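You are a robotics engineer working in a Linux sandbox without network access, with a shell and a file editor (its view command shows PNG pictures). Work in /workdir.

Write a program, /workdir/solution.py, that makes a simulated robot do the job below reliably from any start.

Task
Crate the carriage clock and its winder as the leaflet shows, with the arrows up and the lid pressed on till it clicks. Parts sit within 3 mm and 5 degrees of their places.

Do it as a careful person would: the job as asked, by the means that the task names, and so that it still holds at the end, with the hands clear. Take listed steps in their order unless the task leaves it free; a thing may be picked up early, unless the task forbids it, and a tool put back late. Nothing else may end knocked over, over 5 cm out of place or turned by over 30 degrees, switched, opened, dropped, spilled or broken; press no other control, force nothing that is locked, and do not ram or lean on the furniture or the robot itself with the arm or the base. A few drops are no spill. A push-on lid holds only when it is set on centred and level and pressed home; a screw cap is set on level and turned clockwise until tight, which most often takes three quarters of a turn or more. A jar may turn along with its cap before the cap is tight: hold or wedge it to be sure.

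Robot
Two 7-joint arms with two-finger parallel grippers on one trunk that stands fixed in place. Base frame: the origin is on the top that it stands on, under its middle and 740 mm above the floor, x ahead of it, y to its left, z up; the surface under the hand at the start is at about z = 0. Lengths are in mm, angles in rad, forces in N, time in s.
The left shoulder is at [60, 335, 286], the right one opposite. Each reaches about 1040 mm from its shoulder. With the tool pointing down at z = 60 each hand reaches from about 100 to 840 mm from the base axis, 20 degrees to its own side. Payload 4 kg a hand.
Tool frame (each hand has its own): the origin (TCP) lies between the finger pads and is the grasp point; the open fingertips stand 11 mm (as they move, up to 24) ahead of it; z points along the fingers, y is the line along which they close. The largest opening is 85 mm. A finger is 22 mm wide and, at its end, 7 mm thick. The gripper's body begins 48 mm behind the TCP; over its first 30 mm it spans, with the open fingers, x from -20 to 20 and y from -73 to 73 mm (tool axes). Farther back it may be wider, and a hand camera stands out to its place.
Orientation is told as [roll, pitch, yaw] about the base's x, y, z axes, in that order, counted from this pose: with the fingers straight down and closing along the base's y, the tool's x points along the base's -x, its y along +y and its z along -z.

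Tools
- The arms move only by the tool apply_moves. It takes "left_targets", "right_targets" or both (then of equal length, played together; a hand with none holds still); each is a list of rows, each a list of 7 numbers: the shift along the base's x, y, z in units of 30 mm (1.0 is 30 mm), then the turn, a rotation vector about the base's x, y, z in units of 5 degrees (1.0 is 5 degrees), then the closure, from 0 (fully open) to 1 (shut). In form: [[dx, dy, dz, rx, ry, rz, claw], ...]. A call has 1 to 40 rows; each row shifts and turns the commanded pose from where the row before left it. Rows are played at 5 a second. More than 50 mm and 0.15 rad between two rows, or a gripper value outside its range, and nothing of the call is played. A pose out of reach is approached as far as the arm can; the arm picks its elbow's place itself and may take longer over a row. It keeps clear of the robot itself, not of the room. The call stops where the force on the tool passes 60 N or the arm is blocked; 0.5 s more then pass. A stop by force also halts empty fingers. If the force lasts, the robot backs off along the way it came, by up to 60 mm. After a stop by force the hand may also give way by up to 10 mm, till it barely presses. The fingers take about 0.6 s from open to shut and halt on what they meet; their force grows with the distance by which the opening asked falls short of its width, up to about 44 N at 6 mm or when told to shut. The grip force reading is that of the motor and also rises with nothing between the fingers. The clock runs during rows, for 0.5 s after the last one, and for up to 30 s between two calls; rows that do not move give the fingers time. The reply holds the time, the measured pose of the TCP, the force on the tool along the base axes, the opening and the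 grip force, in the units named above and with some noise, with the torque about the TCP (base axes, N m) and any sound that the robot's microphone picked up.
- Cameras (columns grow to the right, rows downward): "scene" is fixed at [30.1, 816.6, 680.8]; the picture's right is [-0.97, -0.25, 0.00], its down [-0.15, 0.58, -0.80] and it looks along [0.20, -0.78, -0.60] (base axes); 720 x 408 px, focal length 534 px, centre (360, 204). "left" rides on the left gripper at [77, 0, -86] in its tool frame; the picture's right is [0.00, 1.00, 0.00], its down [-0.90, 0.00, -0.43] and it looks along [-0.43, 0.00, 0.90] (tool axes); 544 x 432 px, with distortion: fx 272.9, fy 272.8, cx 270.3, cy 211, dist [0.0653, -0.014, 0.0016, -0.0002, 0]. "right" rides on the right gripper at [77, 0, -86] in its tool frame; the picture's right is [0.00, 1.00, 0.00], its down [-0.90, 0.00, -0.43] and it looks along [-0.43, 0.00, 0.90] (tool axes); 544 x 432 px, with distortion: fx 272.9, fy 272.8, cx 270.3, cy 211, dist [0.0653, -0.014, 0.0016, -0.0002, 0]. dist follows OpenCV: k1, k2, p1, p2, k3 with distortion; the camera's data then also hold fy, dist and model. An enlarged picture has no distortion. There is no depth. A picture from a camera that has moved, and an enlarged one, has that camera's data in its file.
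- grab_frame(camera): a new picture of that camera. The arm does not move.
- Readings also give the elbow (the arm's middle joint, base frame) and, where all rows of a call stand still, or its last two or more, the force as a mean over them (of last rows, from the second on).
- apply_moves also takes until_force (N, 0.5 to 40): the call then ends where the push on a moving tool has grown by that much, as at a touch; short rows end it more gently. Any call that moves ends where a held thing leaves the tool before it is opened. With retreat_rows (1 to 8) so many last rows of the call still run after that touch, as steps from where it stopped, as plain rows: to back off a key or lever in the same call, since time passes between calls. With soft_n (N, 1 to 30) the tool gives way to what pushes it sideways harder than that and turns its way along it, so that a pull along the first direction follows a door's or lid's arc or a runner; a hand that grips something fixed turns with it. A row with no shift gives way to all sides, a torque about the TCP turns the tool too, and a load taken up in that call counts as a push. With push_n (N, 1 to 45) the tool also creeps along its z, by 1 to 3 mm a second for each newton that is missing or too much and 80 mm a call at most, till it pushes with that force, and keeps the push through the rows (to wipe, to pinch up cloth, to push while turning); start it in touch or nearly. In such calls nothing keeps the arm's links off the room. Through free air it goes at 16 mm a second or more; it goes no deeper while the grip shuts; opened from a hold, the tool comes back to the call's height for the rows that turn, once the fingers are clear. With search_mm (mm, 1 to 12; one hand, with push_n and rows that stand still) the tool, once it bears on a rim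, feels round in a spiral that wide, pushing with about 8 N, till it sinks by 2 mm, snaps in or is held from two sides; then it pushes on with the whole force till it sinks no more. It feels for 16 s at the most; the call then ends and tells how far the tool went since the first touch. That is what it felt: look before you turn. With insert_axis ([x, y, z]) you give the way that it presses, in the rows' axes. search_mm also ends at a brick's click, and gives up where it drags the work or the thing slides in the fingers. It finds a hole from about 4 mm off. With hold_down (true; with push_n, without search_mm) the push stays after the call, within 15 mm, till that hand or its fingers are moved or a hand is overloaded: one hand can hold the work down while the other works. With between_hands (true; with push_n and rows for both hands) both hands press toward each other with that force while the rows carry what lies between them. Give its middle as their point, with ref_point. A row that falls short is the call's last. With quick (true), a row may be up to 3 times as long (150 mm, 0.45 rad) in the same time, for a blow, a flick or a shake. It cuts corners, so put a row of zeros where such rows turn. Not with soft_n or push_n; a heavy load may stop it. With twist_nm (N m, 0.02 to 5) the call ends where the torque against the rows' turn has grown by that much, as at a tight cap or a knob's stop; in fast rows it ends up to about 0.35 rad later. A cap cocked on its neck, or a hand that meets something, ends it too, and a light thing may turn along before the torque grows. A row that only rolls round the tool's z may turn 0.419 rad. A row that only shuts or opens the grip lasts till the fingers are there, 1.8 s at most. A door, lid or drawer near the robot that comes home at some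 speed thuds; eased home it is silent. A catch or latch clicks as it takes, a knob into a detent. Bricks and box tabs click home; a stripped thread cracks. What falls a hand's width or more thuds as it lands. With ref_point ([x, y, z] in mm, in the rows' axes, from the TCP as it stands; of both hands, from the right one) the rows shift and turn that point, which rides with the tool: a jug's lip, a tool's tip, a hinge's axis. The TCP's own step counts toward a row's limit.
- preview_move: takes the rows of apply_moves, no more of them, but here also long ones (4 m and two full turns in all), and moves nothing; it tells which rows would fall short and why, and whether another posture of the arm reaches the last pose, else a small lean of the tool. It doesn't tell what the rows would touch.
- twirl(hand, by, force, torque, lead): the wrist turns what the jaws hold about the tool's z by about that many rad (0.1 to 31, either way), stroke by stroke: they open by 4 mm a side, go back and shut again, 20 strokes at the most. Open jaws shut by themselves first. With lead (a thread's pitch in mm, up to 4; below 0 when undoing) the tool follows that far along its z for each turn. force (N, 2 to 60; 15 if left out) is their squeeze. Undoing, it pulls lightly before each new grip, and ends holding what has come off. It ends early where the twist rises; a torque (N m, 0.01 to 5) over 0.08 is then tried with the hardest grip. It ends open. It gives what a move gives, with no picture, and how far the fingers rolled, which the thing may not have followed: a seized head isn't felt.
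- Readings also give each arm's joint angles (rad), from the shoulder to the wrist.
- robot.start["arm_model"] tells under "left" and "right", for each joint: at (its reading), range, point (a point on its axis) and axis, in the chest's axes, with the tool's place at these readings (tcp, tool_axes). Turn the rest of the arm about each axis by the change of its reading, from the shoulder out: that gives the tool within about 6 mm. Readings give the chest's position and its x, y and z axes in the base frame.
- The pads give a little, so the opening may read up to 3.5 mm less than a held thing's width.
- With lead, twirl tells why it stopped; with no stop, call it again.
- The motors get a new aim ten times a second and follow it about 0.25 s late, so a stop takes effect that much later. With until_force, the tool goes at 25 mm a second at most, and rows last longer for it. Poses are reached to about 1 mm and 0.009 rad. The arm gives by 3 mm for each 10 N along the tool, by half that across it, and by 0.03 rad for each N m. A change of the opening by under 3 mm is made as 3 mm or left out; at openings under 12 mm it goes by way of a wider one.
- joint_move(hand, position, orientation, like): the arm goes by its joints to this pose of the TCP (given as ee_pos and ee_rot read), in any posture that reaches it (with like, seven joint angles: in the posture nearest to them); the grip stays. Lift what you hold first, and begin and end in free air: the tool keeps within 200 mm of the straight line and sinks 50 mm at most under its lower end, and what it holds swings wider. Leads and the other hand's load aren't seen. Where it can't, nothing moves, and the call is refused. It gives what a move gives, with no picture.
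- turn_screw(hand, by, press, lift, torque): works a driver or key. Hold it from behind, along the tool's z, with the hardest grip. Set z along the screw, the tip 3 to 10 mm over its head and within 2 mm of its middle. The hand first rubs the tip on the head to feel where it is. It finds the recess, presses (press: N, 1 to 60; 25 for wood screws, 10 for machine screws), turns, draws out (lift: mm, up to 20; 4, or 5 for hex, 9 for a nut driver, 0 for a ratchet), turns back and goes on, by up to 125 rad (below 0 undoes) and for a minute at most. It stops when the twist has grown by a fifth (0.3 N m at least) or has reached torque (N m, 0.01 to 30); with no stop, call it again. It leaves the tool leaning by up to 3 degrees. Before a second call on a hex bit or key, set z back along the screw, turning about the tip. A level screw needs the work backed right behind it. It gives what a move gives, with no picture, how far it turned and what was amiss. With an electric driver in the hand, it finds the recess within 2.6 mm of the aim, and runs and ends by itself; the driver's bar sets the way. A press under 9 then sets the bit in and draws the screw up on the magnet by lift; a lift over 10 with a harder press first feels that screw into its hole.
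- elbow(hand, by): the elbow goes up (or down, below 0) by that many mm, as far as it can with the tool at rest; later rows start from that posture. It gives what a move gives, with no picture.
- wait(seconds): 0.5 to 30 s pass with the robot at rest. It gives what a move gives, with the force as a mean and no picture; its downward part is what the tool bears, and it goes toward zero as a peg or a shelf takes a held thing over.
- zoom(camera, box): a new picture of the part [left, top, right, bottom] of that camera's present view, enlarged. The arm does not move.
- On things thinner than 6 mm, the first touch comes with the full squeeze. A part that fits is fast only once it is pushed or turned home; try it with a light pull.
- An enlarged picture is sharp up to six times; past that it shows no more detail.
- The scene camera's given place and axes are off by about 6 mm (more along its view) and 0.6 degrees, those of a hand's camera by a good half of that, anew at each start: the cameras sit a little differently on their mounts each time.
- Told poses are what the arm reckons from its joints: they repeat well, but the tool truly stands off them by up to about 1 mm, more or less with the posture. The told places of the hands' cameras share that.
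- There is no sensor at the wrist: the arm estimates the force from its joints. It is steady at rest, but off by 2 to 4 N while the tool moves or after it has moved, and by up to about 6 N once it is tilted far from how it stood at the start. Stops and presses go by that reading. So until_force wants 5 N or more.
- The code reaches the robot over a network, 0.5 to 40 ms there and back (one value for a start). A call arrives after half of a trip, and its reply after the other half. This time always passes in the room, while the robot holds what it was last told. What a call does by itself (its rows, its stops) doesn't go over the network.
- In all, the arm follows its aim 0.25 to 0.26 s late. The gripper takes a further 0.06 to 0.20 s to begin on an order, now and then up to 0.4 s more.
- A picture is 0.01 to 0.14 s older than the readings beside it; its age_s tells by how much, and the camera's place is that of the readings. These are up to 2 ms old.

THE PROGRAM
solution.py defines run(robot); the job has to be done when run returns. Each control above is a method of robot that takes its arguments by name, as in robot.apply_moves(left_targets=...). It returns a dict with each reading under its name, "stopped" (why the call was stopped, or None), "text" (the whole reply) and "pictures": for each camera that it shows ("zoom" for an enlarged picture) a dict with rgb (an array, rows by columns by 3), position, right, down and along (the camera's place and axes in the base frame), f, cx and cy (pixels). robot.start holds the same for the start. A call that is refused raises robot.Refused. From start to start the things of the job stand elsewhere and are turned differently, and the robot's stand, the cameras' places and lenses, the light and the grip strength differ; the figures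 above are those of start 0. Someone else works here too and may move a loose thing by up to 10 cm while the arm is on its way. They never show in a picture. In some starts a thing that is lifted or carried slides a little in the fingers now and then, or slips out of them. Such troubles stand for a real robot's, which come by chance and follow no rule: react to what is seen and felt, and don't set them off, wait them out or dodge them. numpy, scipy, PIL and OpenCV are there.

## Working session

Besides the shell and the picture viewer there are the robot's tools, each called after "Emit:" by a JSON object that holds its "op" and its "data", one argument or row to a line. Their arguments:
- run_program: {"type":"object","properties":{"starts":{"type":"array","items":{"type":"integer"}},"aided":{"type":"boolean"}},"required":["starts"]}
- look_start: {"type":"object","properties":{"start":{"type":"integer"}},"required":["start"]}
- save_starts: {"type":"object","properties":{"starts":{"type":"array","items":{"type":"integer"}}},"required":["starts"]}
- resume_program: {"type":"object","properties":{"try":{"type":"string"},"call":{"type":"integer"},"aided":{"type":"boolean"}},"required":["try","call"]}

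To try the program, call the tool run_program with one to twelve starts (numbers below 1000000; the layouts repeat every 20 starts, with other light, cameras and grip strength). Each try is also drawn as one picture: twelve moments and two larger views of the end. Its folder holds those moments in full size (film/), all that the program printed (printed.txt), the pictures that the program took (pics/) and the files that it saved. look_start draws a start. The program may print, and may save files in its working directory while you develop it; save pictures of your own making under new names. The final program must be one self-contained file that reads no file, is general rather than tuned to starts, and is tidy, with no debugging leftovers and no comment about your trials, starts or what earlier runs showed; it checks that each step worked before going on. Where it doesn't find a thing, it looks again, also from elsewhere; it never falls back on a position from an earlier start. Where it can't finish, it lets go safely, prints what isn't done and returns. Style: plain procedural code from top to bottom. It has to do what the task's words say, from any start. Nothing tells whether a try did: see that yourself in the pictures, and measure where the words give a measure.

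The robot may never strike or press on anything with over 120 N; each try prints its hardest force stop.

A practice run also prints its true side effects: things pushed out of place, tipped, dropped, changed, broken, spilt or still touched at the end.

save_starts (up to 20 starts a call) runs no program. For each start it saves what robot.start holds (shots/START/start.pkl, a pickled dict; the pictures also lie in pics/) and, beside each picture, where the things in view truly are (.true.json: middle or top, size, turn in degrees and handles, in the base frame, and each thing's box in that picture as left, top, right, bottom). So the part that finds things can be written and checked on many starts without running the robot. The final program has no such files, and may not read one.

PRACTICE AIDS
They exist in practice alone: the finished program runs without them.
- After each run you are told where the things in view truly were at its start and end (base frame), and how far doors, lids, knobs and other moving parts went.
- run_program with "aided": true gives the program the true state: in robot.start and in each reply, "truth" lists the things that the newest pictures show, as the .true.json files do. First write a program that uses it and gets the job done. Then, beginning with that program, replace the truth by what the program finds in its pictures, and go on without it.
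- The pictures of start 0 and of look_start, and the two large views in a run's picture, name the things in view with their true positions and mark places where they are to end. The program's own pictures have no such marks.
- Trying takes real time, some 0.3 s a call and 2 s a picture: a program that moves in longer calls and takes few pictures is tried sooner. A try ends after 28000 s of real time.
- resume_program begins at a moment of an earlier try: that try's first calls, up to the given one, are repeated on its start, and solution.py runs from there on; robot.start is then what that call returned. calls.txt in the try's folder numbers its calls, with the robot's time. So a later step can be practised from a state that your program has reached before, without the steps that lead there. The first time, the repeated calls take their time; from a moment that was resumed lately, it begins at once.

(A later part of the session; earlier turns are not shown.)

```bash
cd /workdir && cat dev/d_arm.py dev/e_edges.py
```

```text
# ---------------------------------------------------------------- the arms

HANDS = {'left': 1, 'right': -1}
DOWN = np.diag([-1.0, 1.0, -1.0])   # the tool's axes at roll, pitch and yaw of zero
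UPPER_ARM, FOREARM, WRIST = 420.8, 314.3, 309.5
STROKE = 85
STILL = (0 * Z, 0 * Z)
TUCKED = np.array([0, -0.12, 0, 2.07, 0, 1.19, 0])      # joint angles with the elbow back and the hand high


def fingertip(opening):
    """How far the fingertips stand ahead of the TCP."""
    return np.sqrt(57.15 ** 2 - (opening / 2 - 5) ** 2) - 32.1


def gripper(opening):
    """The hand as boxes in the tool frame."""
    tip, half = fingertip(opening), opening / 2
    boxes = [span((-20, 20), (-40, 40), (-78, -48)), span((-39, 39), (-42, 42), (-170, -78)),
             span((-58, -28), (-16, 16), (-115, -73)), span((60, 103), (-16, 16), (-119, -75)),
             span((30, 86), (-46, 46), (-168, -132))]
    for s in SIDES:
        boxes += [span((-11, 11), (s * half, s * (half + 7.5)), (tip - 6, tip)),
                  span((-11, 11), (s * half, s * (half + 15)), (tip - 39, tip - 6)),
                  span((-18, 18), (s * half, s * (half + 36)), (tip - 66, tip - 39)),
                  span((-18, 18), (s * 30, s * max(half + 35, 66)), (tip - 106, tip - 60))]
    return placed(pose(), boxes)


def posture(hand, tools):
    """The joint angles that reach tool poses with the elbow up, and their least margin to a joint's end (rad)."""
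    side = HANDS[hand]
    reach = tools[:, :3, 3] - WRIST * tools[:, :3, 2] - (60, 330 * side, 286)
    length = np.linalg.norm(reach, axis=1)
    heading = np.arctan2(reach[:, 1], reach[:, 0])
    bend = np.arccos(np.clip((length ** 2 - UPPER_ARM ** 2 - FOREARM ** 2) / (2 * UPPER_ARM * FOREARM), -1, 1))
    lean = np.arccos(reach[:, 2] / length) - np.arctan2(FOREARM * np.sin(bend), UPPER_ARM + FOREARM * np.cos(bend))
    local = Rotation.from_euler('ZY', np.c_[heading, lean + bend]).inv().as_matrix() @ tools[:, :3, :3]
    swing = np.arctan2(local[:, 1, 2], local[:, 0, 2])
    nod = np.arccos(np.clip(local[:, 2, 2], -1, 1))
    roll = np.arctan2(-local[:, 2, 1], local[:, 2, 0])
    margin = np.min([2 - np.abs(heading), 3 * (2.53 - bend), bend - 0.25, 1.9 - np.abs(swing), 2.04 - nod, nod - 0.05,
                     3.05 - np.abs(roll)], axis=0)
    return np.c_[-side * heading, lean, 0 * lean, bend, side * swing, nod, side * roll], margin


def forward(hand, joints):
    """The tool poses for joint angles, and points along the arm from the shoulder to the hand."""
    side = HANDS[hand]
    angles = joints * (-side, 1, side, 1, side, 1, side) + (0, 0, 0, 0, 0, 0, np.pi)
    upper = Rotation.from_euler('ZYZ', angles[:, :3]).as_matrix()
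    fore = upper @ Rotation.from_euler('YZ', angles[:, 3:5]).as_matrix()
    shoulder = np.tile((60.0, 330 * side, 286), (len(joints), 1))
    elbow = shoulder + UPPER_ARM * upper[:, :, 2]
    wrist = elbow + FOREARM * fore[:, :, 2]
    tools = np.tile(np.eye(4), (len(joints), 1, 1))
    tools[:, :3, :3] = fore @ Rotation.from_euler('YZ', angles[:, 5:]).as_matrix()
    tools[:, :3, 3] = wrist + WRIST * tools[:, :3, 2]
    points = [np.linspace(shoulder, elbow, 7)[3:], np.linspace(elbow, wrist, 7)[1:],
              np.linspace(wrist, wrist + 140 * tools[:, :3, 2], 4)[1:]]
    return tools, np.concatenate(points).transpose(1, 0, 2)


def arm_gaps(points, boxes):
    """For each posture, the gap between the arm's links and the boxes."""
    return distances(points, boxes).min((1, 2)) - 48


def arm_fits(hand, tools, boxes):
    """For each tool pose, whether the arm reaches it with its links clear of the boxes."""
    joints, margin = posture(hand, tools)
    return (margin > 0.15) & (arm_gaps(forward(hand, joints)[1], boxes) > 8)


def other(hand):
    return 'left' if hand == 'right' else 'right'


def arm_boxes(hand):
    """An arm as it stands, for the other one to keep clear of."""
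    points = forward(hand, state[hand]['joints'][None])[1][0]
    return np.vstack([placed(pose(), [box(point, (110, 110, 110)) for point in points]),
                      moved(state[hand]['at'][None], hand_boxes(hand))[0]])


def hand_boxes(hand):
    """The hand with what it holds, in the tool frame."""
    arm = state[hand]
    boxes = gripper(arm['opening'])
    if arm['load']:
        boxes = np.vstack([boxes, placed(arm['grip'], shape_of(arm['load'])['hull'])])
    return boxes


def note(reply):
    """Keeps the readings of a reply."""
    for hand in HANDS:
        arm, axes = state[hand], Rotation.from_euler('xyz', reply[hand + '_ee_rot']).as_matrix() @ DOWN
        arm.update(at=pose(reply[hand + '_ee_pos'], axes), opening=reply[hand + '_opening'],
                   force=np.array(reply[hand + '_contact_force']), joints=np.array(reply[hand + '_joint angles']))
        if arm['load']:
            state['parts'][arm['load']] = arm['at'] @ arm['grip']
    return reply


def play(robot, hand, steps, **options):
    """Plays steps, each a shift and a rotation vector, with the fingers as they were last set."""
    rows = [[*(shift / 30).tolist(), *(np.degrees(rotation) / 5).tolist(), state[hand]['closure']] for shift, rotation in steps]
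    return note(robot.apply_moves(**{hand + '_targets': rows}, **options))


def shift_hand(robot, hand, target, step=25, **options):
    """A straight move by what a hand lacks to a pose, in rows of at most step mm."""
    shift, rotation = difference(state[hand]['at'], target)
    count = min(int(max(np.linalg.norm(shift) / step, np.linalg.norm(rotation) / 0.1)) + 1, 40)
    return play(robot, hand, [(shift / count, rotation / count)] * count, **options)


def steer(robot, hand, target, tip=(0, 0, 0)):
    """Brings a hand to a pose, and a point that it carries closely so.

    The joints ignore very small orders, so each correction ends with a short way down.
    """
    if max(apart(state[hand]['at'], target)) > 5:
        shift_hand(robot, hand, target, step=10)
    for gain in (1, 0.8, 0.6, 0.6):
        shift, rotation = difference(state[hand]['at'], target)
        miss = carry(target, tip) - carry(state[hand]['at'], tip)
        if np.linalg.norm(miss * (1, 1, 0.3)) < 0.3 and np.linalg.norm(rotation) < 0.005:
            break
        play(robot, hand, [(gain * shift.clip(-8, 8) + 4 * Z, gain * rotation.clip(-0.08, 0.08)), STILL, (-4 * Z, 0 * Z)])


def set_fingers(robot, hand, opening):
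    closure = float(np.clip(1 - opening / STROKE, 0, 1))
    if closure != state[hand]['closure']:
        state[hand]['closure'] = closure
        play(robot, hand, [STILL])


def raised(frames, height):
    return pose((0, 0, height)) @ frames


def backed(tools, length):
    return tools @ pose((0, 0, -length))


def sweep(hand, start, end):
    """Tool poses and arm points along a move by the joints; None if the robot would take another way."""
    count = int(np.abs(end - start).max() / 0.03) + 2
    tools, points = forward(hand, np.linspace(start, end, count))
    places = tools[:, :3, 3]
    along = unit(places[-1] - places[0])
    astray = (places - places[0]) - np.outer(np.clip((places - places[0]) @ along, 0, None), along)
    if np.linalg.norm(astray, axis=1).max() > 160 or places[:, 2].min() < min(places[0, 2], places[-1, 2]) - 35:
        return None
    return tools, points


def route(hand, end, world, margin):
    """Poses by way of which the joints take a hand to the end, clear of the world; None if none are found."""
    arm, boxes, chance = state[hand], hand_boxes(hand), state['chance']
    ends = np.array([arm['at'], end])
    mixed = arm['joints'] + chance.uniform(-0.4, 1.4, (200, 1)).clip(0, 1) * (posture(hand, ends)[0][1] - arm['joints'])
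    mixed[::3, 6] += chance.normal(0, 0.7, len(mixed[::3]))
    mixed[120:, 1:6] += chance.uniform(0.2, 1, (80, 1)) * (TUCKED - mixed[120:])[:, 1:6]
    stops = forward(hand, mixed)[0]
    stops[::4, :3, :3] = turn(-0.3 * Y) @ stops[::4, :3, :3]
    stops[:120, :3, 3] += chance.normal((-25, 0, 50), 55, (120, 3))
    stops = np.concatenate([ends, *(raised(ends, height) for height in (30, 60, 100, 150)), stops])
    joints, spare = posture(hand, stops)
    joints[0], spare[0] = arm['joints'], 1
    tight = np.array([clearance(ends, boxes, world), arm_gaps(forward(hand, joints[:2])[1], world)]) - 1.5

    def clear(tools, points):
        away = np.linalg.norm(tools[:, None, :3, 3] - ends[:, :3, 3], axis=2)
        needed = np.min(tight[:, None] + np.maximum(away - 10, 0) / 15, axis=2).clip(None, margin)
        return (clearance(tools, boxes, world) >= needed[0]) & (arm_gaps(points, world) >= needed[1])

    usable = (spare > 0.05) & clear(stops, forward(hand, joints)[1])
    legs = np.abs(joints - joints[:, None]).max(2)
    costs = np.where(usable & usable[:, None], legs + 0.4, np.inf)
    checked = set()
    while len(checked) < 500:
        lengths, previous = dijkstra(costs, indices=1, return_predecessors=True)
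        if np.isinf(lengths[0]):
            break
        path = [0]
        while path[-1] != 1:
            path.append(previous[path[-1]])
        for a, b in itertools.pairwise(path):
            if (a, b) not in checked:
                checked.add((a, b))
                leg = sweep(hand, joints[a], joints[b])
                if leg is None or not clear(*leg).all():
                    costs[a, b] = costs[b, a] = np.inf
                    costs += 0.015 * legs ** 2      # the more ways are barred, the shorter the legs to try
                    break
        else:
            return stops[path[1:]]
    return None


def surroundings(hand):
    return np.vstack([obstacles([state[hand]['load']]), arm_boxes(other(hand))])


def travel(robot, hand, target):
    """Takes a hand to a pose through free air. Returns whether it got there with what it holds."""
    arm = state[hand]
    if max(apart(arm['at'], target)) < 2:
        return True
    for margin in (15, 7):
        corners = route(hand, target, surroundings(hand), margin)
        if corners is not None:
            break
    else:
        return False
    for corner in corners:
        try:
            reply = note(robot.joint_move(
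                hand=hand, position=corner[:3, 3].tolist(), like=posture(hand, corner[None])[0][0].tolist(),
                orientation=Rotation.from_matrix(corner[:3, :3] @ DOWN).as_euler('xyz').tolist()))
        except robot.Refused:
            return False
        if reply['stopped']:
            return False
    return True


def upright(place, yaw, pitch=0):
    """A tool pose with the fingers down."""
    return pose(place, (spin(yaw) @ spin(pitch, Y))[:3, :3] @ DOWN)


def feasible(hand, tools, gap):
    """Those of some tool poses at which hand and arm stand free, with the joint travel to each."""
    world = obstacles([state[hand]['load']])
    tools = tools[arm_fits(hand, tools, world)]
    tools = tools[clearance(tools, hand_boxes(hand), world) > gap] if len(tools) else tools
    return tools, np.abs(posture(hand, tools)[0] - state[hand]['joints']).max(1) if len(tools) else np.zeros(0)


def park(robot, hand):
    """Swings an arm out to its own side, as far as the room allows."""
    roll = np.clip(state[hand]['joints'][6], -2.7, 2.7)
    tools = forward(hand, TUCKED + [(-heading, 0, 0, 0, 0, 0, roll) for heading in (1.2, 0.9, 0.6, 0.3, 0)])[0]
    return any(travel(robot, hand, tool) for tool in feasible(hand, tools, 20)[0])


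def take_turn(robot, hand):
    """Gets the other arm out of a hand's way."""
    if state['busy'] != hand and park(robot, other(hand)):
        state['busy'] = hand


def draw_back(robot):
    """Brings both hands out from under the shelf, low enough to pass below its edge."""
    for hand, arm in ((hand, state[hand]) for hand in HANDS):
        place = arm['at'][:3, 3]
        if place[0] > 290:
            for x in (place[0], 270):
                shift_hand(robot, hand, pose((x, place[1], 225), arm['at'][:3, :3]), step=35)


# ---------------------------------------------------------------- measuring poses by their edges

def reach_of(eye, rays, boxes):
    """How many of its own lengths each ray from the eye goes before it enters a box."""
    axes = boxes[:, 6:].reshape(-1, 3, 3)
    origin = np.einsum('bj,bjk->bk', eye - boxes[:, :3], axes)
    rays = (rays @ axes.transpose(1, 0, 2).reshape(3, -1)).reshape(len(rays), len(boxes), 3) + 1e-9
    low, high = ((side * boxes[:, 3:6] - origin) / rays for side in SIDES)
    enters, leaves = np.minimum(low, high).max(2), np.maximum(low, high).min(2)
    return np.where((0 < enters) & (enters < leaves), enters, 1e9).min(1)


def project(view, points):
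    """The pixels of points, and their depths."""
    local = carry(inverse(view['at']), points)
    return view['f'] * local[..., :2] / np.maximum(local[..., 2:], 1) + view['centre'], local[..., 2]


def in_picture(view, pixels, border=4):
    return ((pixels > border) & (pixels < np.array(view['rgb'].shape[1::-1]) - 1 - border)).all(-1)


def has_tint(colours, tint, *lustre):
    red, green, blue = np.moveaxis(np.log(colours + 4), -1, 0)
    return np.all([(low < v) & (v < high) for v, (low, high) in zip((red - green, blue - green, *lustre), tint)], axis=0)


def seen_edges(view, shape, frame, blockers):
    """The points of a shape's edges that a view shows, and the edges' directions, with the shape on their left."""
    edges, eye = shape['edges'], view['at'][:3, 3]
    points, radius = carry(frame, edges[:, :3]), edges[:, 9:]
    one, two = edges[:, 3:6] @ frame[:3, :3].T, edges[:, 6:9] @ frame[:3, :3].T
    along, sight = np.cross(one, two), unit(eye - points)
    facing = np.array([(sight * normal).sum(1) for normal in (one, two)])
    crease = facing.min(0) > 0
    along *= np.sign((np.cross(along, sight) * (one + two)).sum(1, keepdims=True))
    outward = unit(np.cross(along, sight))
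    keep = np.where(crease, (facing.min(0) > 0.12) & (radius[:, 0] < 2.5), facing.max(0) > 0.05)
    keep &= in_picture(view, project(view, points)[0])
    own = placed(frame, np.array(shape['solids'])[:, :6])
    keep[keep] = reach_of(eye, (points + 0.3 * (one + two))[keep] - eye, np.vstack([own, blockers])) > 1
    points += radius * (np.where(crease[:, None], unit(one + two), outward) - one - two)
    return points[keep], along[keep]


def displaced(pivot, change):
    """The motion by a shift and a rotation vector, both given in the pivot's frame."""
    return pivot @ pose(change[:3], turn(change[3:])) @ inverse(pivot)


def edge_profiles(view, points, along, pivot, step, count, tint):
    """Across each edge point: the picture's contrast in steps of so many pixels, and how motions move the point."""
    pixels, depth = project(view, points)
    tangent = unit(project(view, points + along)[0] - pixels)
    normal = tangent[:, ::-1] * (1, -1)
    image = cv2.GaussianBlur(view['rgb'], (0, 0), max(0.6 * step, 0.7))
    line = pixels[:, None] + normal[:, None] * step * np.arange(-count - 1, count + 2)[:, None]
    colours = np.mean([cv2.remap(image, (line + tangent[:, None] * slide).astype(np.float32), None, cv2.INTER_LINEAR,
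                                 borderMode=cv2.BORDER_REPLICATE) for slide in (-3, -1.5, 0, 1.5, 3)], axis=0)
    contrast = np.linalg.norm(colours[:, 2:] - colours[:, :-2], axis=2) / (colours.mean((1, 2))[:, None] + 30)
    if tint is WOOD:        # its edges are faint against the crate, so those of other colours are played down
        contrast *= 0.2 + 0.8 * cv2.blur(has_tint(colours[:, 2:], tint).astype(np.float32), (3, 1), anchor=(0, 0))
    rays = np.c_[normal, -(normal * (pixels - view['centre'])).sum(1) / view['f']] * view['f'] / depth[:, None]
    rays = rays @ view['at'][:3, :3].T @ pivot[:3, :3]
    return contrast, np.c_[rays, np.cross(carry(inverse(pivot), points), rays)] / step


def hunt(contrast, slopes, centre):
    """The change, in units of the expected spread, that lays most edge points on contrast."""
    chance, count = np.random.default_rng(0), contrast.shape[1] // 2
    strength = (contrast / (contrast + 0.15)).astype(np.float32)
    best, scatter = np.zeros(6), np.eye(6)
    for blur in (2.0, 1.2, 0.8, 0.5):
        soft = np.pad(cv2.GaussianBlur(strength, (9, 1), blur), ((0, 0), (1, 1)))
        tries = np.vstack([best, chance.multivariate_normal(best, scatter, 1500)])
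        columns = np.clip(np.rint(tries @ slopes.T).astype(int) + count + 1, 0, 2 * count + 2)
        score = soft[np.arange(len(soft)), columns].mean(1) - 0.002 * ((tries + centre) ** 2).sum(1)
        order = np.argsort(-score)
        best, scatter = tries[order[0]], 0.7 * np.cov(tries[order[:40]].T) + 0.02 * scatter
    return best


def nearest_edges(contrast):
    """For each profile, how many steps away its best edge lies, and how clear that is (0 to 1)."""
    count, rows = contrast.shape[1] // 2, np.arange(len(contrast))
    inner = contrast[:, 1:-1]
    peaks = inner * (inner >= contrast[:, :-2]) * (inner > contrast[:, 2:])
    best = np.argmax(peaks * np.exp(-np.linspace(-1.5, 1.5, 2 * count - 1) ** 2), axis=1)
    before, peak, after = (contrast[rows, best + k] for k in range(3))
    offset = best + 1 - count + np.clip(0.5 * (after - before) / (2 * peak - before - after + 1e-9), -0.5, 0.5)
    return offset, np.clip((peaks[rows, best] - 0.03) / 0.09, 0, 1)


def fit(views, shape, frame, spread, blockers, pivot=None, roam=True):
    """Fits a shape's pose to the edges in some views; unless it may roam, to the nearest edges.

    spread tells how far off the given pose may be, along and about the pivot's axes (mm, degrees).
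    Returns the pose, the share of its edge points that the views confirm, and their number.
    """
    pivot = pose(frame[:3, 3]) if pivot is None else pivot
    spread = np.r_[spread[:3], np.radians(spread[3:])]
    change = np.zeros(6)
    for share in (1, 0.4) * roam + (0, 0, 0):
        motion, found = displaced(pivot, change * spread), []
        for view in views:
            points, along = seen_edges(view, shape, motion @ frame, np.vstack([blockers, view['hand']]))
            if len(points) > 3:
                scale = view['f'] / project(view, points)[1].mean()
                reach = 2.5 * scale * (spread[:3].max() + spread[3:].max() * np.linalg.norm(shape['size']) / 4)
                step = max(share * reach / 30, 0.15 * scale, 0.7)
                contrast, slopes = edge_profiles(view, points, along, motion @ pivot, step, 30 if share else 7, shape.get('tint'))
                found.append((contrast, slopes * spread))
        if not found:
            return frame, 0, 0
        contrast, slopes = (np.vstack(column) for column in zip(*found))
        if share:
            change += share * hunt(contrast, share * slopes, change / share if share == 1 else np.zeros(6))
            continue
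        offset, clearness = nearest_edges(contrast)
        update = np.zeros(6)
        for width in (3, 1.5, 1):
            weight = clearness / (1 + ((offset - slopes @ update) / width) ** 2) * min(30 / len(offset), 0.5)
            update = np.linalg.solve(slopes.T * weight @ slopes + np.eye(6), slopes.T * weight @ offset - change)
        change += update
    support = np.mean(np.minimum(2 * clearness, 1) * (np.abs(offset - slopes @ update) < 2.5))
    return displaced(pivot, change * spread) @ frame, support, len(offset)
```

```bash
cd /workdir && cat dev/ef_find.py dev/f_look.py
```

```text
# ---------------------------------------------------------------- finding things

def clues(view, tint, blockers):
    """A reduced copy of a view with maps of its edges by direction, of a tint, and of the blockers' depths."""
    scale = min((view['at'][2, 3] - 20) / view['f'], 1)
    rgb = cv2.GaussianBlur(cv2.resize(view['rgb'], None, fx=scale, fy=scale, interpolation=cv2.INTER_AREA), (0, 0), 0.7)
    small = dict(view, rgb=rgb, f=view['f'] * scale, centre=(view['centre'] + 0.5) * scale - 0.5)
    down, across = np.gradient(rgb, axis=(0, 1)) / (cv2.blur(rgb.mean(2), (5, 5))[..., None] + 30)
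    slopes = [np.linalg.norm(np.cos(a) * down - np.sin(a) * across, axis=2) for a in np.arange(8) * np.pi / 8]
    contrast = np.maximum(slopes - np.roll(slopes, 4, 0) * 1.5, 0)
    small['edges'] = (contrast / (contrast + 0.06)).astype(np.float32)
    lustre = rgb.mean(2) / (cv2.morphologyEx(cv2.medianBlur(rgb.mean(2), 5), cv2.MORPH_OPEN, np.ones((91, 91))) + 10)
    tinted = cv2.morphologyEx(has_tint(rgb, tint, lustre).astype(np.uint8), cv2.MORPH_OPEN, np.ones((2, 2)))
    small['tinted'] = cv2.morphologyEx(tinted, cv2.MORPH_CLOSE, np.ones((41, 41)))
    rays = rays_of(small, np.mgrid[:rgb.shape[1]:4, :rgb.shape[0]:4].T + 1.5)
    depth = reach_of(view['at'][:3, 3], rays.reshape(-1, 3), np.vstack([blockers, view['hand']]))
    small['depth'] = cv2.erode(depth.reshape(rays.shape[:2]), np.ones((3, 3)))
    return small


def rays_of(view, pixels):
    return np.insert((pixels - view['centre']) / view['f'], 2, 1, axis=-1) @ view['at'][:3, :3].T


def likeness(views, shape, frames, blur):
    """How much better than chance the views show a shape's edges and tint at each of some poses."""
    edges = shape['edges'][np.random.default_rng(0).permutation(len(shape['edges']))[:90]].astype(np.float32)
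    total = np.zeros(len(frames))
    for view in views:
        local = (inverse(view['at']) @ frames).astype(np.float32)
        points, one, two = (local[:, :3, :3] @ edges[:, k:k + 3].T for k in (0, 3, 6))
        points += local[:, :3, 3:]
        facing = np.minimum((points * one).sum(1), (points * two).sum(1)) < 0
        along = local[:, :3, :3] @ np.cross(edges[:, 3:6], edges[:, 6:9]).T
        along = along[:, :2] * points[:, 2:] - points[:, :2] * along[:, 2:]
        direction = np.rint(np.arctan2(along[:, 1], along[:, 0]) * 8 / np.pi).astype(int) % 8
        strength = np.array([cv2.GaussianBlur(cv2.dilate(v, np.ones((2 * int(blur) + 1,) * 2)), (0, 0), blur) for v in view['edges']])
        for spots, weight in ((points, 1), (0.8 * points + 0.2 * local[:, :3, 3:], 0.5)):
            pixels = view['f'] * spots[:, :2] / np.maximum(spots[:, 2:], 1) + view['centre'][:, None] + 0.5
            column, row = (np.clip(pixels[:, k], 0, view['rgb'].shape[1 - k] - 1).astype(int) for k in (0, 1))
            seen = facing & (np.abs(pixels - np.stack([column, row], 1)).max(1) < 1) & (spots[:, 2] > 50)
            seen &= spots[:, 2] < view['depth'][row // 4, column // 4]
            values = strength[direction, row, column] - 0.3 if weight == 1 else view['tinted'][row, column] - 0.6
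            total += weight * (values * seen).sum(1) / np.maximum(facing.sum(1), 1)
    return total


def resting(shape, frames):
    """Poses shifted up or down so that the shape rests on the bench, on the mat or on the mat's edge."""
    share = np.mgrid[-1:1:9j, -1:1:9j, -1:1:9j].reshape(3, -1).T
    share = share[(np.abs(share) == 1).sum(1) > 1] * shape['size'] / 2
    points = (inverse(state['crate']) @ frames if state['crate'] is not None else frames)[:, :3] @ np.insert(share, 3, 1, 1).T
    on_mat = (np.abs(points[:, :2]) < np.array(BOARD[3:5])[:, None]).all(1) | (state['crate'] is None)
    frames = frames.copy()
    frames[:, 2, 3] += (MAT * on_mat - points[:, 2]).max(1)
    return frames


def scatter_over(views, shape, rest, chance):
    """Poses of a shape, lying in a given way, wherever the views show its tint."""
    frames = [np.zeros((0, 4, 4))]
    for view in views:
        pixels = np.argwhere(view['tinted'])[:, ::-1]
        rays, eye = rays_of(view, pixels), view['at'][:3, 3]
        rays = rays[(rays[:, 2] < -0.3) & (eye[2] + view['depth'][tuple(pixels.T[::-1] // 4)] * rays[:, 2] < 45)]
        if len(rays) > 30:
            rays = chance.choice(rays, min(2 * len(rays), 9000))
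            seeds = np.tile(rest, (len(rays), 1, 1))
            seeds[:, :3, :3] = turn(np.outer(chance.uniform(0, 2 * np.pi, len(rays)), Z)) @ rest[:3, :3]
            seeds[:, :3, 3] = eye + rays * (MAT + 0.7 * np.abs(rest[2, :3]) @ shape['size'] - eye[2]) / rays[:, 2:]
            frames.append(resting(shape, seeds))
    return np.concatenate(frames)


def search(views, shape, blockers):
    """The likeliest pose of a loose thing in some views, and its likeness."""
    chance, small = np.random.default_rng(0), [clues(view, shape['tint'], blockers) for view in views]
    shape, found = shape | shape.get('plain', {}), []
    for rest in shape['rests']:
        frames = scatter_over(small, shape, rest, chance)
        if not len(frames):
            return pose(), 0
        for blur, kept, jitter in ((4, 60, 1), (2.5, 30, 0.6), (1.5, 15, 0.3), (1, 5, 0.15), (0.7, 1, 0)):
            best = frames[np.argsort(-likeness(small, shape, frames, blur))[:kept]]
            frames = np.repeat(best, 1200 // kept, 0)
            frames[:, :3, :3] = turn(jitter * chance.normal(0, (0.06, 0.06, 0.13), (len(frames), 3))) @ frames[:, :3, :3]
            frames[:, :2, 3] += jitter * chance.normal(0, 6, (len(frames), 2))
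            frames = np.concatenate([best, resting(shape, frames)])
        frame, support, _ = fit(views, shape, best[0], (3, 3, 2, 2, 2, 2), blockers)
        found.append((support, likeness(small, shape, frame[None], 0.7)[0] / len(views), frame))
    support, score, frame = max(found, key=lambda entry: entry[0] + entry[1])
    return frame, score * (support > 0.6)


# ---------------------------------------------------------------- looking

SURVEY = [(-290, 20), (-60, -110), (290, -60), (0, 90), (-460, 60), (-330, 190), (-260, -160), (440, 0), (160, -160)]


def camera_of(picture):
    return pose(picture['position'], np.c_[picture['right'], picture['down'], picture['along']])


def look(robot, hand, points=None):
    """A picture by a hand's camera, enlarged round some points if any are given."""
    arm = state[hand]
    size = np.array(arm['lens']['rgb'].shape[1::-1])
    low, high = np.zeros(2), size
    if points is not None:
        pixels = project(dict(arm['lens'], at=arm['at'] @ arm['mount']), points)[0].clip(0, size)
        extent = size * np.clip(((np.ptp(pixels, axis=0) + 30) / size).max(), 1 / 6, 1)
        low = np.clip((pixels.min(0) + pixels.max(0) - extent) / 2, 0, size - extent)
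        high = low + extent
    picture = robot.zoom(camera=hand, box=np.r_[low, high].astype(int).tolist())['pictures']['zoom']
    return dict(rgb=picture['rgb'].astype(np.float32), at=arm['at'] @ arm['mount'], f=picture['f'],
                centre=np.array([picture['cx'], picture['cy']]), hand=moved(arm['at'][None], gripper(arm['opening'])[1:])[0])


def finger_marks(half):
    """The edges of the open finger pads and of the pale strips beside them, in the tool frame."""
    lines = [((11, 1.45, -25), (11, 1.45, 4), X, -Y, 0, 10), ((11, 6.5, -25), (11, 6.5, -4), X, Y, 0, 8),
             ((11, 2, -26.5), (11, 5.5, -26.5), X, -Z, 0, 5), ((-11, 0, -24), (-11, 0, 3), -X, -Y, 0, 10),
             ((-5, 0, 11), (5, 0, 11), Z, -Y, 0, 5), ((11, 1, 11), (11, 5.5, 11), X, Z, 5, 5)]
    edges = np.array([[*(point + half * Y), *one, *two, radius] for start, end, one, two, radius, count in lines
                      for point in np.linspace(start, end, count)])
    return dict(size=(22, 100, 38), solids=[(0, 0, -300, 1, 1, 1, 0)], edges=np.vstack([edges, edges * ([1, -1, 1] * 3 + [1])]))


def calibrate(robot, hand):
    """Finds how a hand's camera sits on its mount, from where it sees the open fingers. Returns whether it did."""
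    arm = state[hand]
    view = dict(look(robot, hand, carry(arm['at'], [(11, 55, -28), (11, -55, -28), (-11, 0, -28), (11, 0, 11)])), hand=NOTHING)
    fits = [fit([view], finger_marks(arm['opening'] / 2), pose(offset * view['at'][:3, 2]) @ arm['at'],
                (3.5, 3.5, 3.5, 0.25, 0.25, 0.25), NOTHING, view['at']) for offset in (0, -4, 4, -8, 8, -12, 12)]
    tool, support, _ = max(fits, key=lambda result: result[1])
    if support > 0.85:
        arm['mount'] = inverse(tool) @ view['at']
    return support > 0.85


def corners_of(name, frame=None, margin=0):
    size = np.array(shape_of(name)['size']) / 2 + margin
    return carry(state['parts'][name] if frame is None else frame, list(itertools.product(*zip(-size, size))))


def go_and_see(robot, points, distance, toward=Z, without=()):
    """Takes a camera to a plain view of some points, from a given side if it can. Returns the hand, or None."""
    middle, blockers, options = points.mean(0), things(without), []
    for hand in HANDS:
        tools = np.array([upright((0, 0, 0), yaw, pitch) for yaw in range(0, 360, 15) for pitch in (35, 20, 0, -15, -30)])
        cameras = tools @ state[hand]['mount']
        sights = cameras[:, :3, :3] @ unit(np.array([0, -0.25, 1]))
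        tools[:, :3, 3] = middle - distance * sights - cameras[:, :3, 3]
        for tool, way in zip(*feasible(hand, tools, 20)):
            eye = (tool @ state[hand]['mount'])[:3, 3]
            hidden = np.mean(reach_of(eye, points - eye, blockers) < 0.97)
            astray = np.linalg.norm(unit(eye - middle) - toward)
            options.append((0.6 * way + 4 * astray + 3 * hidden + (hand != state['busy']), hand, tool))
    for _, hand, tool in sorted(options, key=lambda option: option[0])[:6]:
        take_turn(robot, hand)
        if travel(robot, hand, tool):
            return hand
    return None


def find_crate(robot):
    """Looks for the crate base, measures it from close by and enters the racked parts. Returns whether it did."""
    shape = shape_of('base')
    for y in (0, -300, 300, -550, 550, -150, 150):
        hand = go_and_see(robot, np.array([(300.0, y, DECK)]), 430)
        frame, score = search([look(robot, hand)], shape, ROBOT) if hand else (None, 0)
        if score > 0.4:
            set_crate(frame)
            hand = go_and_see(robot, corners_of('base')[1::2], 260, without=['base'])
            if hand:
                view = look(robot, hand, corners_of('base', margin=10))
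                frame, support, _ = fit([view], shape, state['parts']['base'], (4, 4, 0.7, 0.15, 0.15, 1.5), NOTHING)
                if support > 0.7:
                    set_crate(frame)
                    return True
            state.update(crate=None, parts={})
    return False


def set_crate(base):
    crate = pose((*base[:2, 3], 0)) @ spin(yaw_of(base) % 180 - 180)
    state.update(crate=crate, leaflet=placed(crate @ LEAFLET, [box((0, 0, 0), (600, 12, 300))]))
    state['parts'] = {name: crate @ rack for name, (*_, rack) in PARTS.items() if rack is not None}
    state['parts']['base'] = crate @ PARTS['base'][1]


def find_leaflet(views):
    """Narrows the room kept for the leaflet down to where the views show it."""
    shape, small = KINDS['leaflet'], [clues(view, GREY, NOTHING) for view in views]
    frames = np.array([state['crate'] @ pose((x, y, 0)) @ LEAFLET for x in range(-160, 160, 4) for y in range(-12, 13, 4)])
    frame, support, _ = fit(views, shape, frames[np.argmax(likeness(small, shape, frames, 2))], (4, 4, 1, 1, 0.2, 1), NOTHING)
    if support > 0.5:
        state['leaflet'] = placed(frame, [box((0, 0, 0), (430, 12, 300))])


def survey(robot, names, around=None):
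    """Looks over the bench, nearest places first, till some loose things have been seen. Returns the views."""
    spots = [carry(state['crate'], (x, y, 30)) for x, y in SURVEY]
    if around is not None:
        spots = [np.r_[around[:2], 30]] + sorted(spots, key=lambda spot: np.linalg.norm(spot - around))
    best, views = dict.fromkeys(names, 0.15), []
    for name in names:
        state['parts'].pop(name, None)
    while spots and min(best.values()) < 0.4:
        hand = go_and_see(robot, spots.pop(0)[None], 400)
        if hand is None:
            continue
        views.append(look(robot, hand))
        for name in [name for name in names if best[name] < 0.4]:
            frame, score = search(views[-1:], shape_of(name), things([name]))
            if score > best[name]:
                best[name], state['parts'][name] = score, frame
                if score < 0.4:
                    spots.insert(0, frame[:3, 3])
    return views


def refit(views, name, spread, pivot=None, shape=None, doubt=0.02):
    """Corrects a part's pose from some views, by a long way only on better evidence. Returns whether they show it."""
    best, start, most = 0.68, state['parts'][name], 25
    for rank, wide in enumerate((0, 1, 2, 3.5)):
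        if best < 0.98 - (doubt + 0.02) * rank:
            frame, support, count = fit(views, shape or shape_of(name), start, wide * np.array(spread) if wide else [0.6] * 6,
                                        things([name]), pivot, roam=wide > 0)
            most = max(most, count)
            merit = support * min(1.25 * count / most, 1) - doubt * rank      # a pose that hides edges proves less
            if merit > best:
                best, state['parts'][name] = merit, frame
    return best > 0.68


def faces(view, frame, normal):
    """How squarely a view looks at that side of a pose which has a given normal."""
    return unit(view['at'][:3, 3] - frame[:3, 3]) @ frame[:3, :3] @ normal


def dial_vote(views, frame):
    """From -1 to 1: how well the views bear out that the clock's back is of brass and its dial is not."""
    vote = 0
    for view, side in itertools.product(views, SIDES):
        pixels = project(view, carry(frame, [(x, 16.3 * side, z) for x in (-15, -5, 5, 15) for z in (-12, -2, 8, 18)]))[0]
        if faces(view, frame, side * Y) > 0.3 and in_picture(view, pixels).all():
            vote += side * (2 * has_tint(view['rgb'][tuple(pixels.astype(int).T[::-1])], BRASS).mean() - 1)
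    return np.clip(vote, -1, 1)


def right_way_round(views, name, frame):
    """Of the poses in which a part looks nearly alike, the one that the views show; None if they leave doubt."""
    shape, blockers, found = shape_of(name), things([name]), []
    for twin in shape['twins']:
        turned, body, _ = fit(views, shape, frame @ twin, (1.5, 1.5, 1.5, 0.7, 0.7, 0.7), blockers)
        facing = [view for view in views if faces(view, turned, Z) > 0.45]
        _, mark, count = fit(facing, shape['mark'], turned, (0.4, 0.4, 0.4, 0.3, 0.3, 0.3), blockers)
        vote = dial_vote(views, turned) if name == 'clock' else 0
        found.append((body + (mark - 0.55) * min(count / 40, 1) + 0.3 * vote, turned))
    (second, _), (best, frame) = sorted(found, key=lambda entry: entry[0])[-2:]
    return frame if best > max(0.95, second + 0.08) else None


def inspect(robot, name, loose):
    """Measures a part from two or more sides: a loose one wherever it lies in view, else close to its last pose.

    Returns whether it is now known.
    """
    shape, frame, views = shape_of(name), state['parts'][name], []
    level = unit(frame[:3, :3].T[np.argsort(np.abs(frame[2, :3]) - 0.2 * np.array([1, 0, 2]))[:2]] * (1, 1, 0))
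    for side in (level[0], -level[0], level[1], -level[1]) if loose else (level[1], level[0] - level[1], -level[0] - level[1]):
        hand = go_and_see(robot, corners_of(name)[1::2], 150 + max(shape['size']), unit(Z + 0.7 * side), [name])
        if hand:
            views.append(look(robot, hand, corners_of(name, margin=25)))
        if len(views) > 1 and not loose:
            return refit(views, name, (3, 3, 4, 3, 3, 3))
        if len(views) > 1:
            frame, score = search(views, shape, things([name]))
            if score < 0.25:
                return False
            frame = right_way_round(views, name, frame) if 'mark' in shape else frame
            if frame is not None:
                state['parts'][name] = frame
                return True
    return False


def locate(robot, name, loose):
    """Finds a part afresh, beginning where it was. Returns whether it did."""
    if not loose and inspect(robot, name, False):
        return True
    around = state['parts'].get(name, state['crate'])[:3, 3]
    for _ in range(3):
        if name in state['parts'] and inspect(robot, name, True):
            return True
        survey(robot, [name], around)
    return False


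def begin(robot):
    state.clear()
    state.update({hand: dict(load=None, closure=0.0) for hand in HANDS})
    state.update(crate=None, parts={}, busy=None, chance=np.random.default_rng(0))
    note(robot.start)
    for hand in HANDS:
        picture = robot.start['pictures'][hand]
        state[hand].update(mount=inverse(state[hand]['at']) @ camera_of(picture),
                           lens=dict(rgb=picture['rgb'], f=picture['f'], centre=np.array([picture['cx'], picture['cy']])))
```

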